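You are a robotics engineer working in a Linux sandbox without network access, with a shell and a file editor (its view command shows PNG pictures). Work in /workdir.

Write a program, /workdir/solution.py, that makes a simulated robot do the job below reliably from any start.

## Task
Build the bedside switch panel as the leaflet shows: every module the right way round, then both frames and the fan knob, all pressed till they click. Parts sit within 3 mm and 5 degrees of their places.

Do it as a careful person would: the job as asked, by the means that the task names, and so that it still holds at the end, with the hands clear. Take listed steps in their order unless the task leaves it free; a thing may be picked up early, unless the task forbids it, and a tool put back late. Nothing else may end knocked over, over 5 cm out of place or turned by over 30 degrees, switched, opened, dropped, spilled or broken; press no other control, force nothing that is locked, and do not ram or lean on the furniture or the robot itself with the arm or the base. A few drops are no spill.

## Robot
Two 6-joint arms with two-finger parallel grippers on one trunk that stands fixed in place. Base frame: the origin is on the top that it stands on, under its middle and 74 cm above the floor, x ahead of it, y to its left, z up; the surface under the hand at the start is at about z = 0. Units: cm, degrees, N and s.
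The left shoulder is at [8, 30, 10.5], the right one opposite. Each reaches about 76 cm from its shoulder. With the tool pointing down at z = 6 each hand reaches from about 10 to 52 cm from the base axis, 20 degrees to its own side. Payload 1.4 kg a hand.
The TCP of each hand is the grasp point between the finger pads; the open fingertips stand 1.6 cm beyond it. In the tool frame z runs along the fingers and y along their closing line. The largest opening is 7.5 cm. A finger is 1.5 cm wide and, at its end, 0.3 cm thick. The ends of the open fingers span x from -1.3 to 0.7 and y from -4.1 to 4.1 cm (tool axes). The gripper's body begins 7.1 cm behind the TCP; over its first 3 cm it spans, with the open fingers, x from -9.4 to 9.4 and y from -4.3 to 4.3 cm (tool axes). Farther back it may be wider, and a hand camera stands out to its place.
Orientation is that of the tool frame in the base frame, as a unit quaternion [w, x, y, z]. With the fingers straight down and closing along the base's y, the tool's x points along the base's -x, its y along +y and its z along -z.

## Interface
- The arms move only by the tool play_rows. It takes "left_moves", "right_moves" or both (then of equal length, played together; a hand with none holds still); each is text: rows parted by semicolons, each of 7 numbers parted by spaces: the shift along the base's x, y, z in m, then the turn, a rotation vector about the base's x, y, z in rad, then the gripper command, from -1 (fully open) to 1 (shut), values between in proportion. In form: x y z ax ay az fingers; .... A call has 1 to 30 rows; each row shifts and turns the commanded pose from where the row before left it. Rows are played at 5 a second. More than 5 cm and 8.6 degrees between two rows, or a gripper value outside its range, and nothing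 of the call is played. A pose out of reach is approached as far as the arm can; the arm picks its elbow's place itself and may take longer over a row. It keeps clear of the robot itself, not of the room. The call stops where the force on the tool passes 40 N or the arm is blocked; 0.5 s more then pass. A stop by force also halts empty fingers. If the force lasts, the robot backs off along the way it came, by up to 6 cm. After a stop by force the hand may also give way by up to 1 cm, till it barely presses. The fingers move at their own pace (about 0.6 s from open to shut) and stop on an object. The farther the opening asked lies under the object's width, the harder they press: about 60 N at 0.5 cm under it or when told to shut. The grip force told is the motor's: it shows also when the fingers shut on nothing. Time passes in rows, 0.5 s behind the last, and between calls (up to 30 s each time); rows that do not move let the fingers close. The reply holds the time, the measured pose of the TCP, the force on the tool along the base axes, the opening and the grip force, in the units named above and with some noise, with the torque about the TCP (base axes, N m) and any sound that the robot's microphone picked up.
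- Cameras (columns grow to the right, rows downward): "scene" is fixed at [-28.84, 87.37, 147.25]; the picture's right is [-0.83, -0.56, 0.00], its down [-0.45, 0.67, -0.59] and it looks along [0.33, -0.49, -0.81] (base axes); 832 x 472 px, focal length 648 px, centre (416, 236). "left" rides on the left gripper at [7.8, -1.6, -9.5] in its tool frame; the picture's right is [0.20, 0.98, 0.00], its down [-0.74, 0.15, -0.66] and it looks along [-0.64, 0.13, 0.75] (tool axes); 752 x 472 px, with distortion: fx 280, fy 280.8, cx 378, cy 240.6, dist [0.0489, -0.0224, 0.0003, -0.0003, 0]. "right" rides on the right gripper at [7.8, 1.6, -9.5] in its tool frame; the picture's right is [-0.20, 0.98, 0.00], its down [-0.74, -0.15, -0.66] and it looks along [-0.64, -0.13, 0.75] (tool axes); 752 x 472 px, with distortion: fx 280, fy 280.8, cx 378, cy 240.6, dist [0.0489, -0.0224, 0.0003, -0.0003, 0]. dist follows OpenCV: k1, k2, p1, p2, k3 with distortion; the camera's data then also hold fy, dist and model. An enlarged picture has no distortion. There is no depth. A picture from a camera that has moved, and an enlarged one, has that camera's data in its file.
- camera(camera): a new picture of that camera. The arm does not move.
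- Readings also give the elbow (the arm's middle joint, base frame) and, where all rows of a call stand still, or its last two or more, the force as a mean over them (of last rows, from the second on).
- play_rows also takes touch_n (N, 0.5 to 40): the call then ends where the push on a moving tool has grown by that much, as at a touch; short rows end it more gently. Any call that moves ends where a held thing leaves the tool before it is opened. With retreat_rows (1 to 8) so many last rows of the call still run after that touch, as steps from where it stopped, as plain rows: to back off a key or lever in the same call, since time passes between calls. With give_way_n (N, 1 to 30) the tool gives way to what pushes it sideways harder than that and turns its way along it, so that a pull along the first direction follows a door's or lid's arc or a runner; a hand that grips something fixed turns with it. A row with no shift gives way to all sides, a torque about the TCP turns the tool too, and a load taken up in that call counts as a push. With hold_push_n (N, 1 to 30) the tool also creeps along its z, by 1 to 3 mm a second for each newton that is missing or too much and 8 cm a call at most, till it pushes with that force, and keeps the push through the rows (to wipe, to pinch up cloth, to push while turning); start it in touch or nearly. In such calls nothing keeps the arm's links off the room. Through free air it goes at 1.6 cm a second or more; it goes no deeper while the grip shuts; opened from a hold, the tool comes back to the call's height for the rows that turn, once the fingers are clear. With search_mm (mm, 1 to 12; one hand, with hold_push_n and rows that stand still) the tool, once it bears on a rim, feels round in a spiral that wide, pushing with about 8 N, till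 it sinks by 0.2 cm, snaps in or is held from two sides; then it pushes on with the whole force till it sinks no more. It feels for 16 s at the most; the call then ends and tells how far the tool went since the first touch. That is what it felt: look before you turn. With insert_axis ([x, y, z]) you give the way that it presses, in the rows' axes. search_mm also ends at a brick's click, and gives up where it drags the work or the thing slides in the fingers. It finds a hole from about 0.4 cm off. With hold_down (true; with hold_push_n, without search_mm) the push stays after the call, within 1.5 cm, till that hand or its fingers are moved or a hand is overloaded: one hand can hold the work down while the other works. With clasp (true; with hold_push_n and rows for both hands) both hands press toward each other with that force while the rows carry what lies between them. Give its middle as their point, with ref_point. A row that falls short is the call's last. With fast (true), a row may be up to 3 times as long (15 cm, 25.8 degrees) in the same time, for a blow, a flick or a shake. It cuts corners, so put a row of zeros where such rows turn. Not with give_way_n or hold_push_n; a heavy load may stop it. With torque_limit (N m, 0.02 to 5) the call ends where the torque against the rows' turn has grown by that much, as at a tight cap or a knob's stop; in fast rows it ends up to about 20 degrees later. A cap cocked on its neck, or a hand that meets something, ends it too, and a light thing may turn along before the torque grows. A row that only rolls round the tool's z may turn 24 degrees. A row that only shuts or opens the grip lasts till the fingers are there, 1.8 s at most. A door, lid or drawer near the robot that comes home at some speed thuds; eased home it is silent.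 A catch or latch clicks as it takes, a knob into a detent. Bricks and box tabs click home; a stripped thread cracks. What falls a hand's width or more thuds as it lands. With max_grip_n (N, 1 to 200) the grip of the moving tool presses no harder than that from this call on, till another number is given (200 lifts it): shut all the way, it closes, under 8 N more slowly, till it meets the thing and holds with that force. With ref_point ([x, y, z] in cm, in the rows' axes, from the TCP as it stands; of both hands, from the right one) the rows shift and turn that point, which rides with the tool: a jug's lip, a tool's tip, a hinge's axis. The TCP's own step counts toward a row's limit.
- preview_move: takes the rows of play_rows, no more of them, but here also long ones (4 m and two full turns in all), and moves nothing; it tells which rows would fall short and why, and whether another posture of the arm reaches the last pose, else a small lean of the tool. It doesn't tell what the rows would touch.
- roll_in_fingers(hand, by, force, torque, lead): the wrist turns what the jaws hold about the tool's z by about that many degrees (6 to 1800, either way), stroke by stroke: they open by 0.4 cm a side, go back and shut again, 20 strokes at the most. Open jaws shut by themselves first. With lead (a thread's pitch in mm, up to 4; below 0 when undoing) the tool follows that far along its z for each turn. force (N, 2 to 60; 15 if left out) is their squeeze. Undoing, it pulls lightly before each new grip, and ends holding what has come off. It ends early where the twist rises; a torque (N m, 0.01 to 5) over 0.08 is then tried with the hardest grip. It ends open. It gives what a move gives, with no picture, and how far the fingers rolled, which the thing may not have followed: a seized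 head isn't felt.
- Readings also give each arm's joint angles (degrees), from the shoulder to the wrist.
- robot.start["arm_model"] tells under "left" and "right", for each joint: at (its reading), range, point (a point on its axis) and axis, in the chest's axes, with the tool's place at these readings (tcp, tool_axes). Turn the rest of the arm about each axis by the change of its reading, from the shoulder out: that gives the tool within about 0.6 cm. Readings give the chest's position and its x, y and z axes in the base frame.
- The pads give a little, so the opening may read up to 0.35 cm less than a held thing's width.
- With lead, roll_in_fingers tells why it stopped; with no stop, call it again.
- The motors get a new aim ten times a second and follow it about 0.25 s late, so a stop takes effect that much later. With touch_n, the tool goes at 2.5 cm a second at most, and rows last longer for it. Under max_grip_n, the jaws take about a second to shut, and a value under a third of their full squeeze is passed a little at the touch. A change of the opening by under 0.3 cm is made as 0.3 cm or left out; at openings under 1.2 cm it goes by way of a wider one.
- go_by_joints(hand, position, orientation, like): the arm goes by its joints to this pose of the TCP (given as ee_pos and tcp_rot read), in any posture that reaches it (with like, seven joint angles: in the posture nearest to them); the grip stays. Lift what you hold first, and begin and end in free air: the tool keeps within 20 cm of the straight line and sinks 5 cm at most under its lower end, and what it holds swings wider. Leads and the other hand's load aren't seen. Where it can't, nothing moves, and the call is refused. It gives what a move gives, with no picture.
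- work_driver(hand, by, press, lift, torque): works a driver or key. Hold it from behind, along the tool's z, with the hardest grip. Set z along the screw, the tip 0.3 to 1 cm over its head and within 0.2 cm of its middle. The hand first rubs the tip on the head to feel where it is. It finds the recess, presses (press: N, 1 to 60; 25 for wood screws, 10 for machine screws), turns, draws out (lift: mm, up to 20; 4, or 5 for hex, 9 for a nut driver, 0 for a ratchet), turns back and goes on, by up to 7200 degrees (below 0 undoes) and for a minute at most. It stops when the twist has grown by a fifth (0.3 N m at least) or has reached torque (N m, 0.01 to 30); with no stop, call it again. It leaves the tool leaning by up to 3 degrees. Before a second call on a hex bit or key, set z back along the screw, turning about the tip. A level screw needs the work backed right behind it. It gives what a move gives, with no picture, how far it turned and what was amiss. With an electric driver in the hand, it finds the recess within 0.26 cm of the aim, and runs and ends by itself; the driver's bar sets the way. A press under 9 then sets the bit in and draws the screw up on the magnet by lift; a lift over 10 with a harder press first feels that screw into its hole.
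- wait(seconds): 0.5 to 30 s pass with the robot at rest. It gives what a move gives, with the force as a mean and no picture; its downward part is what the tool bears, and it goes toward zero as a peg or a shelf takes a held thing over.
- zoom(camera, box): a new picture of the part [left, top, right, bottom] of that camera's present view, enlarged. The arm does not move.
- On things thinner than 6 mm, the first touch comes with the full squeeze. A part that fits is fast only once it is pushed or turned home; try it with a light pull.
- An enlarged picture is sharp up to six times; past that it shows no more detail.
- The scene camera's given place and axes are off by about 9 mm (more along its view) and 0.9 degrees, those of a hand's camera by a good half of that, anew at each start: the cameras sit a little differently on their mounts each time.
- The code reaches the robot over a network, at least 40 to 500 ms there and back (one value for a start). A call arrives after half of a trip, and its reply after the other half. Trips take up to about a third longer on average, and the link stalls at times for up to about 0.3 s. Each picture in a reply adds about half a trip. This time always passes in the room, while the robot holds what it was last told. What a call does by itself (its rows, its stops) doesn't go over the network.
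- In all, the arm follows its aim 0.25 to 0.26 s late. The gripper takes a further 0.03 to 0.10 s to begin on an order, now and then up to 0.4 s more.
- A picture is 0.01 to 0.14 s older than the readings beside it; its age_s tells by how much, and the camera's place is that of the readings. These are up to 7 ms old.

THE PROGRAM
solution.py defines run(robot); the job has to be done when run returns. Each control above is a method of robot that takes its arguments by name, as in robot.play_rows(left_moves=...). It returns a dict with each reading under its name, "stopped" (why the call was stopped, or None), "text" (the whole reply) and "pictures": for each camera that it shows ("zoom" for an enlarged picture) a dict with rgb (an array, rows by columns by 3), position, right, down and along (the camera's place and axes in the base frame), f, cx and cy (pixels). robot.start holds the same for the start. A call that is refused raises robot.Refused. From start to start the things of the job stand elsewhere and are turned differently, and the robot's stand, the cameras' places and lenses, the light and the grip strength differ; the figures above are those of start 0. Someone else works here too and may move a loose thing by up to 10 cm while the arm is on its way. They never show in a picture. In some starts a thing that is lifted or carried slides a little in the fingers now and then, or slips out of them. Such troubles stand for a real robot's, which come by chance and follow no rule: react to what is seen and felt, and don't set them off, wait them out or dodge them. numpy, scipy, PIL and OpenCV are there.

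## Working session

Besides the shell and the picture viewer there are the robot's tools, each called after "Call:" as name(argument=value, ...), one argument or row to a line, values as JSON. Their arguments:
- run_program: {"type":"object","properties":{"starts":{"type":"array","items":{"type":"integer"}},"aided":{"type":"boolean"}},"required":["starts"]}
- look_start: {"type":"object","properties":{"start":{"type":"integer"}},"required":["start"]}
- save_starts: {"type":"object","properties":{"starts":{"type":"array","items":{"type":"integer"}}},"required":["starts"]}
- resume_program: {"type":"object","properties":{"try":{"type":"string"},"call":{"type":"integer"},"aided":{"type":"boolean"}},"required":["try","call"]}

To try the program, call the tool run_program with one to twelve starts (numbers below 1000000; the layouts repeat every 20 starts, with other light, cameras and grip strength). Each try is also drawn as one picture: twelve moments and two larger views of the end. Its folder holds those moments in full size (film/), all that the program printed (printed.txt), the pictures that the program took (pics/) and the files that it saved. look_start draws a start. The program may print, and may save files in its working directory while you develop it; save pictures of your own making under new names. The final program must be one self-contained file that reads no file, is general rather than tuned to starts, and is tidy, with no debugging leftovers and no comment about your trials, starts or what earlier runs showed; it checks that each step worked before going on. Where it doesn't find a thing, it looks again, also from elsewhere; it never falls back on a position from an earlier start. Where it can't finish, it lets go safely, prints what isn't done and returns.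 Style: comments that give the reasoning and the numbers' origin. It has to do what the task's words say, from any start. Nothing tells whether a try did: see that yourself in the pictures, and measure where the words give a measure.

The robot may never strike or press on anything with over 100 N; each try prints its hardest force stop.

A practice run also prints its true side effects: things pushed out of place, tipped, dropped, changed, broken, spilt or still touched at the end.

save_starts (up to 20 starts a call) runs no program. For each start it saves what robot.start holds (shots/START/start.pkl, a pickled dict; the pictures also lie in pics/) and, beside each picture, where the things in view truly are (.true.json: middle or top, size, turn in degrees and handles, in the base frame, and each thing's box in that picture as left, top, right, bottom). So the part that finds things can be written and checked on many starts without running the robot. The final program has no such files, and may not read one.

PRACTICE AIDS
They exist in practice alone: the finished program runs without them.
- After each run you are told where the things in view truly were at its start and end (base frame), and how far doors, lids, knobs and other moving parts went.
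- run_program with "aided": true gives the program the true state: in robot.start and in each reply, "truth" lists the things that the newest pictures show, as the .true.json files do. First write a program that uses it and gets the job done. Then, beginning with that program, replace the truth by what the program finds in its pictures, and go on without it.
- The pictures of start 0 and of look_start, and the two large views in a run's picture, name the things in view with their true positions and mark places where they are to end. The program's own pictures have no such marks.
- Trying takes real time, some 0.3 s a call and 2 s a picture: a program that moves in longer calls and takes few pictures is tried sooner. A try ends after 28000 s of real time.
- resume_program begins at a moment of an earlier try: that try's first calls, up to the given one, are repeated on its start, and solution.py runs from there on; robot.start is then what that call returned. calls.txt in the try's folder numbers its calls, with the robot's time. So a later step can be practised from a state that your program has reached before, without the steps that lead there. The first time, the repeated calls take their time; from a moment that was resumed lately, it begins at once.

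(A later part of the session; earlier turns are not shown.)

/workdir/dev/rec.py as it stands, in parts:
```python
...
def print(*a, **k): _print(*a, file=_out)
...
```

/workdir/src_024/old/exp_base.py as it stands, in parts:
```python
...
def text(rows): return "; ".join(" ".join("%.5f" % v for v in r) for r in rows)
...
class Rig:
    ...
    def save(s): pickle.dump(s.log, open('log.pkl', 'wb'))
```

```bash
cd /workdir; cat > tmp/end024.py <<'EOF'
import numpy as np
K="lamp lamp regulator privacy lamp charger service blank lamp socket frame frame knob".split()
RAW="""7300 32.8 4.7 -94|36.7 -1.1 -94,37.6 10.0 -94,37.1 4.4 -94,36.9 1.1 -94,37.4 7.7 -94,29.0 10.6 -94,28.8 8.4 -94,28.7 6.2 86,28.5 3.9 -94,28.2 0.6 -94,37.1 4.4 -94,28.5 5.0 -94,37.1 4.4 -97
18423 26.0 -6.8 179|31.4 -11.3 179,29.2 -11.2 179,25.9 -11.1 179,22.5 -11.1 179,20.3 -11.0 179,31.6 -2.6 179,29.4 -2.5 179,27.2 -2.6 -1,24.9 -2.5 179,21.6 -2.4 178,25.9 -11.1 -1,26.1 -2.5 179,25.9 -11.1 14
52906 27.8 -0.9 -97|31.4 -7.0 -97,32.7 4.1 -97,32.1 -1.5 -97,31.7 -4.8 -97,32.5 1.8 -97,24.2 5.1 -97,23.9 2.9 -97,23.6 0.7 -97,23.4 -1.5 -97,23.0 -4.8 -97,32.1 -1.5 -97,23.5 -0.4 83,32.1 -1.5 -68
90147 31.6 -5.5 -93|36.1 -2.4 -93,35.6 -11.2 -93,35.9 -5.7 -93,35.8 -9.0 -93,27.3 -6.4 -93,27.6 0.3 -93,27.5 -1.9 -93,27.4 -4.2 -93,36.2 -0.1 -93,27.1 -9.7 -93,35.9 -5.7 -93,27.3 -5.3 -92,35.9 -5.7 39
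131569 29.5 9.2 -88|34.0 3.9 -88,33.6 15.0 -88,33.8 9.4 -88,33.9 6.1 -88,25.2 8.0 -89,25.0 14.6 -88,25.0 12.4 -88,25.1 10.2 92,33.6 12.7 -88,25.4 4.7 -88,33.8 9.4 -88,25.2 9.1 -88,33.8 9.4 -81
204871 32.3 -6.4 -91|28.0 -7.4 -92,36.5 -12.1 -91,36.6 -6.5 -92,36.5 -9.8 -92,36.8 -1.0 -91,28.2 -0.7 -91,28.1 -3.0 -91,28.0 -5.2 -91,36.7 -3.2 -91,27.9 -10.7 -91,36.6 -6.5 -91,28.0 -6.3 -91,36.6 -6.5 -178
377753 23.1 -5.7 173|28.0 -10.7 173,25.8 -10.5 173,22.5 -10.0 173,19.2 -9.6 173,22.5 -1.3 173,29.1 -2.2 173,26.9 -1.8 173,24.7 -1.6 -7,17.0 -9.3 173,19.2 -0.9 173,22.5 -10.0 -7,23.6 -1.5 173,22.5 -10.0 144
460215 24.9 -10.0 -92|20.6 -11.0 -93,29.3 -6.9 -93,29.2 -10.2 -93,29.1 -13.6 -92,29.4 -4.7 -92,,20.7 -6.5 -92,20.7 -8.8 -92,29.0 -15.8 -92,20.4 -14.3 -93,29.2 -10.2 -92,20.6 -9.9 -92,29.2 -10.2 -157
588836 33.9 4.9 -94|29.6 4.1 -94,38.6 10.2 -94,38.2 4.6 -94,37.9 1.3 -94,38.4 8.0 -94,30.0 10.8 -94,29.9 8.6 -94,29.7 6.4 -94,37.9 -0.9 -94,29.3 0.8 -94,38.2 4.6 86,29.6 5.2 -94,38.2 4.6 92
673177 27.9 -1.4 -91|32.3 4.1 -91,32.3 1.9 -91,32.2 -1.5 -91,32.2 -4.8 -91,32.1 -7.0 -91,23.7 4.2 -91,23.6 2.0 -91,23.7 -0.2 89,23.6 -2.5 -91,23.6 -5.8 -91,32.2 -1.5 -91,23.6 -1.4 89,32.2 -1.5 98
741958 33.3 3.2 -89|37.6 8.9 -89,29.1 2.0 -89,37.6 3.3 -89,37.7 0.0 -89,37.6 6.6 -89,29.0 8.7 -89,29.0 6.5 -89,29.0 4.3 90,37.7 -2.2 -89,29.1 -1.3 -90,37.6 3.3 -89,29.0 3.2 -89,37.6 3.3 -106
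912339 31.3 -1.1 -86|35.1 4.7 -85,36.0 -6.3 -86,35.6 -0.8 -85,35.9 -4.1 -85,35.4 2.5 -85,26.6 4.1 -86,26.7 1.8 -85,27.0 -0.4 95,,27.3 -5.9 -86,35.6 -0.8 -85,27.0 -1.5 95,35.6 -0.8 -117"""
P,R=2.225,4.3
S=[("regulator",0,1),("lamp",-1.5,1),("lamp",-2.5,1),("privacy",1.5,1),("lamp",2.5,1),("blank",-.5,-1),("service",-1.5,-1),("charger",-2.5,-1),("lamp",.5,-1),("socket",2,-1),("frame",0,1),("frame",0,-1),("knob",0,1)]
for line in RAW.splitlines():
    head,rest=line.split('|'); s,px,py,a=map(float,head.split())
    c,n=np.cos(np.radians(a)),np.sin(np.radians(a)); worst=wa=0; used=set()
    for k,e in zip(K,rest.split(',')):
        if not e: continue
        x,y,t=map(float,e.split())
        u,v=(x-px)*c+(y-py)*n,-(x-px)*n+(y-py)*c
        d,i=min((np.hypot(u-su*P,v-sv*R),i) for i,(sk,su,sv) in enumerate(S) if sk==k)
        used.add(i); worst=max(worst,d)
        if k!="knob":
            m=180 if k in("blank","frame") else 360
            wa=max(wa,abs((t-a+m/2)%m-m/2))
    print(int(s),"worst mm %.1f"%(10*worst),"worst deg",wa,"unlisted",[S[i] for i in range(13) if i not in used])
EOF
python3 tmp/end024.py
python3 - <<'EOF'
import glob,os
from PIL import Image, ImageDraw
def zf(d): return sorted(glob.glob(f'{d}/pics/*zoom.png'),key=lambda f:int(os.path.basename(f).split('_')[0]))
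W=Image.new('RGB',(1280,1206))
for r,s in enumerate((460215,912339,131569)):
    fs=zf(f'runs/024_start{s}')
    for c,j in enumerate((-4,-1)):
        im=Image.open(fs[j]).convert('RGB').resize((640,402)); ImageDraw.Draw(im).text((4,4),str(s),fill=(255,255,0)); W.paste(im,(c*640,r*402))
W.save('tmp/last024.png')
cases=[]
for d in sorted(glob.glob('runs/024_start*'), key=lambda s:int(s.split('start')[1])):
    rows=[l.split() for l in open(d+'/calls.txt') if l.strip()]
    groups=[]
    for n in [int(r[0]) for r in rows if r[3]=='camera']:
        if groups and n-groups[-1][-1]<=5: groups[-1].append(n)
        else: groups.append([n])
    print(d,[(g[0],len(g)) for g in groups])
    for g in groups[1:]:
        cases.append((d,g[0],rows))
w,h=420,264
for part in range((len(cases)+4)//5):
    sub=cases[part*5:part*5+5]
    W=Image.new('RGB',(w*3,h*len(sub)))
    for r,(d,n,rows) in enumerate(sub):
        zooms=[int(x[0]) for x in rows if x[3]=='zoom']; fs=zf(d); k=sum(z<n for z in zooms)
        print(d,n,''.join({'play_rows':'p','zoom':'Z','camera':'C'}.get(x[3],'?') for x in rows[n-22:n+1]))
        for c,j in enumerate((k-2,k-1,k)):
            im=Image.open(fs[j]).convert('RGB').resize((w,h)); ImageDraw.Draw(im).text((4,4),f'{d[5:]} call {zooms[j]} (survey {n})',fill=(255,255,0)); W.paste(im,(c*w,r*h))
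    W.save(f'tmp/extra24_{part}.png')
print(len(cases))
EOF
cmp solution.py runs/024_start7300/solution.py && echo tested-file
```

```text
7300 worst mm 1.4 worst deg 0 unlisted []
18423 worst mm 1.4 worst deg 1.0 unlisted []
52906 worst mm 0.9 worst deg 0 unlisted []
90147 worst mm 1.0 worst deg 1.0 unlisted []
131569 worst mm 1.1 worst deg 1.0 unlisted []
204871 worst mm 1.4 worst deg 1.0 unlisted []
377753 worst mm 1.5 worst deg 0 unlisted []
460215 worst mm 1.2 worst deg 1.0 unlisted [('charger', -2.5, -1)]
588836 worst mm 1.1 worst deg 0 unlisted []
673177 worst mm 0.8 worst deg 0 unlisted []
741958 worst mm 1.2 worst deg 1.0 unlisted []
912339 worst mm 1.5 worst deg 1.0 unlisted [('lamp', 0.5, -1)]
runs/024_start7300 [(2, 18), (134, 9), (323, 18)]
runs/024_start18423 [(2, 18), (314, 9)]
runs/024_start52906 [(2, 18)]
runs/024_start90147 [(2, 18)]
runs/024_start131569 [(2, 18), (88, 9)]
runs/024_start204871 [(2, 18)]
runs/024_start377753 [(2, 36)]
runs/024_start460215 [(2, 18)]
runs/024_start588836 [(2, 18)]
runs/024_start673177 [(2, 18)]
runs/024_start741958 [(2, 18)]
runs/024_start912339 [(2, 18), (89, 9)]
runs/024_start7300 134 pZpppppppZpppppZpppppCp
runs/024_start7300 323 ppppppppZppppppZpppppCp
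runs/024_start18423 314 ppppZppppppppZpppppZpCp
runs/024_start131569 88 ppppppZpZppppZpppppZpCp
runs/024_start912339 89 ppZpppppppppZppppppZpCp
5
tested-file
```

View /workdir/tmp/last024.png

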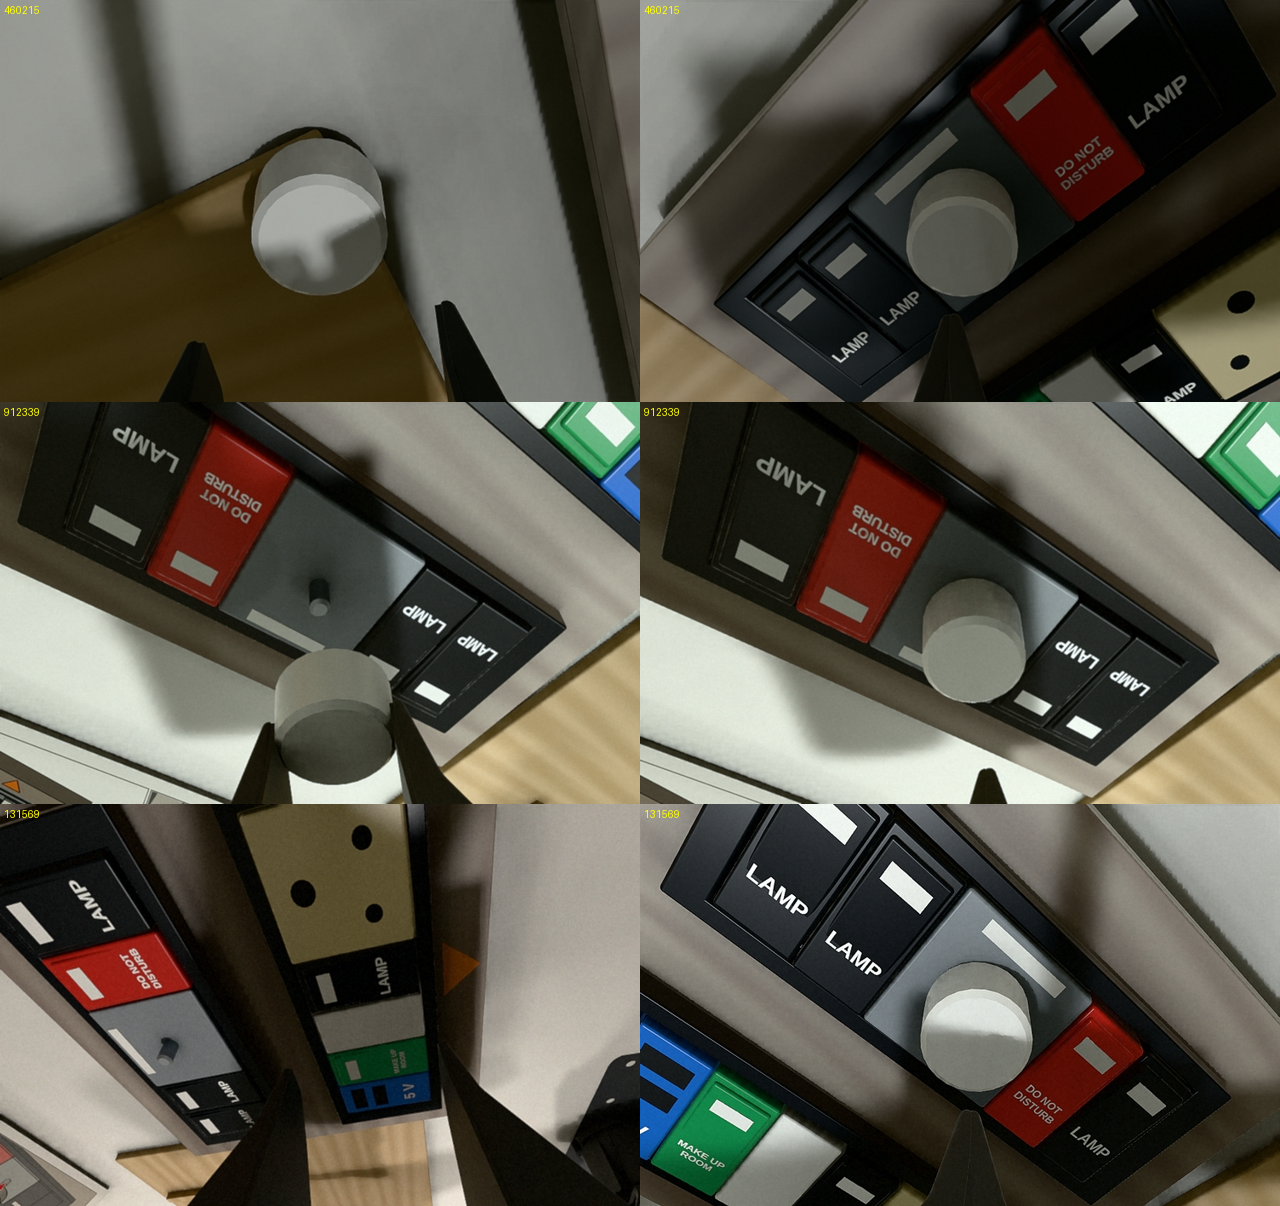

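View /workdir/tmp/extra24_0.png

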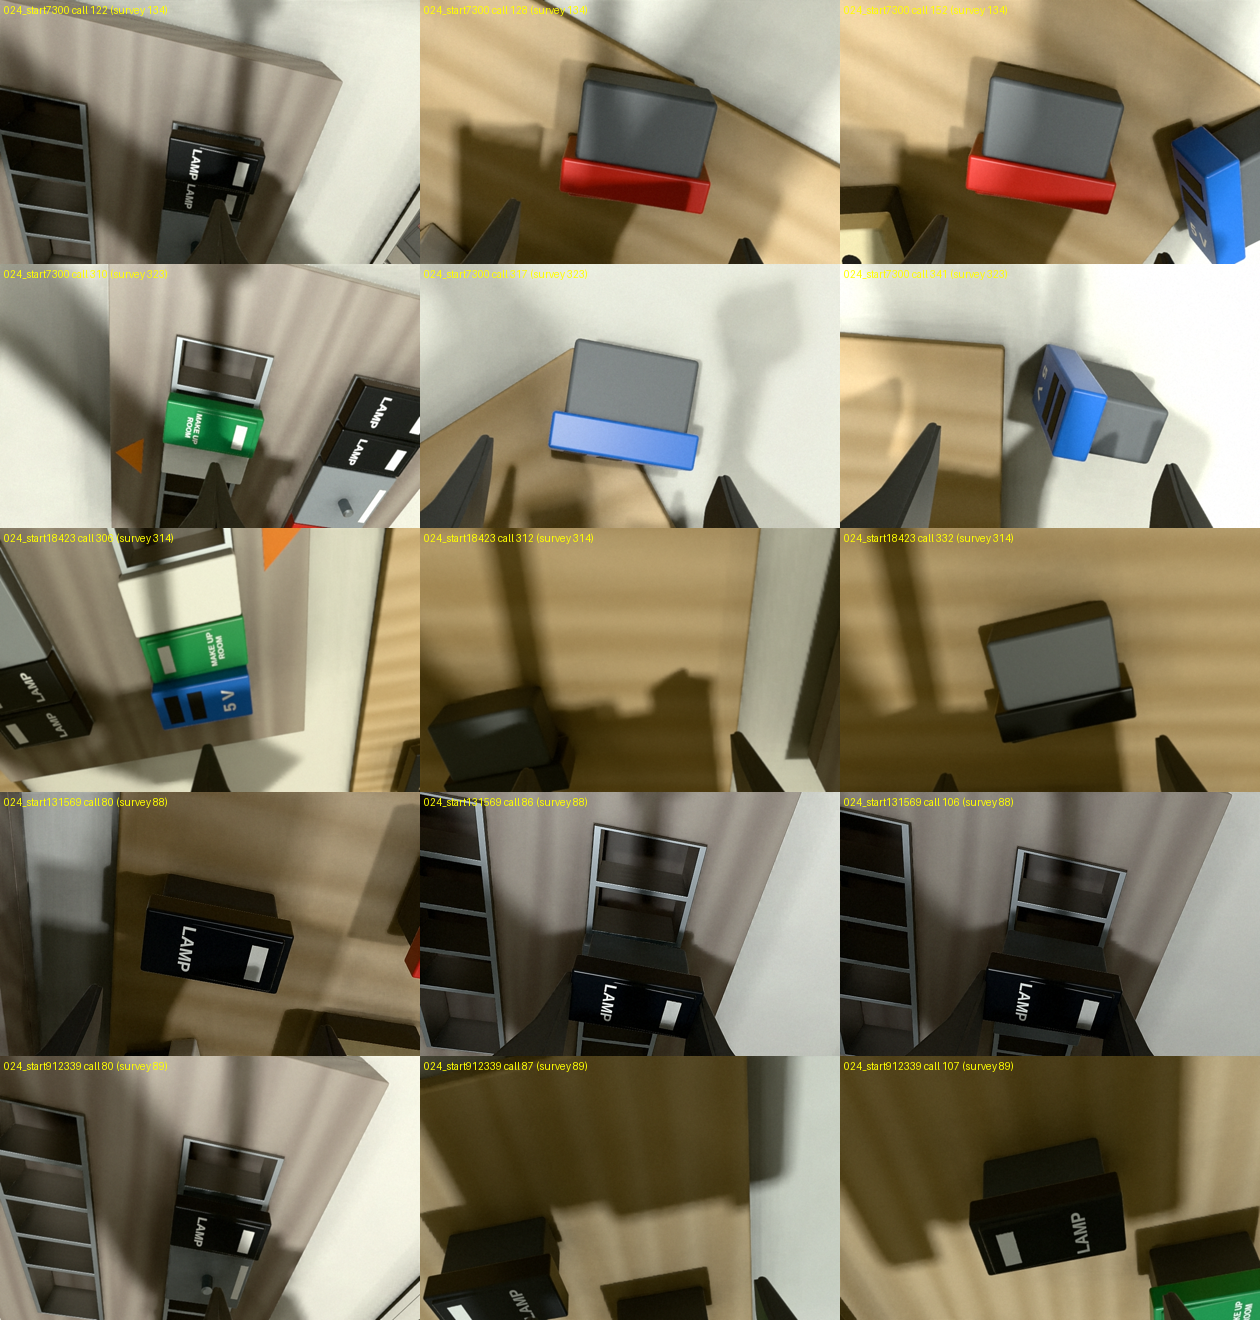

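```bash
cd /workdir; python3 - <<'EOF'
import glob,os
from PIL import Image, ImageDraw
def zf(d): return sorted(glob.glob(f'{d}/pics/*zoom.png'),key=lambda f:int(os.path.basename(f).split('_')[0]))
W=Image.new('RGB',(1290,1080))
for r,s in enumerate((460215,912339)):
    fs=zf(f'runs/024_start{s}')
    for c,j in enumerate(range(-10,-4)):
        im=Image.open(fs[j]).convert('RGB').resize((430,270)); ImageDraw.Draw(im).text((4,4),f'{s} {j}',fill=(255,255,0)); W.paste(im,((c%3)*430,(2*r+c//3)*270))
W.save('tmp/near024.png')
EOF
```

```text
(no output)
```

View /workdir/tmp/near024.png

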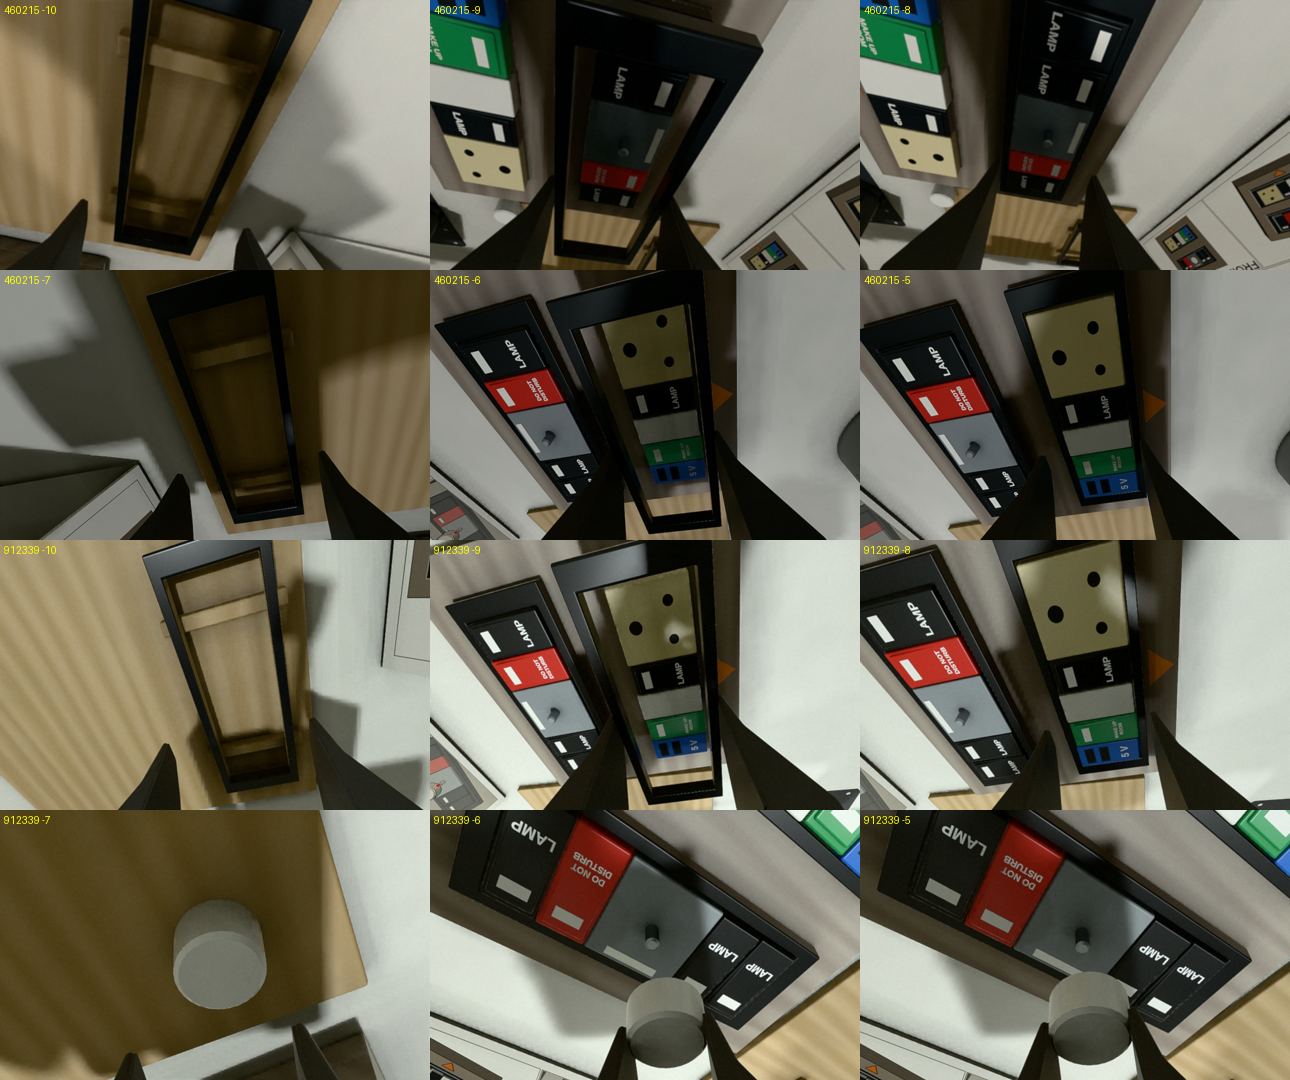

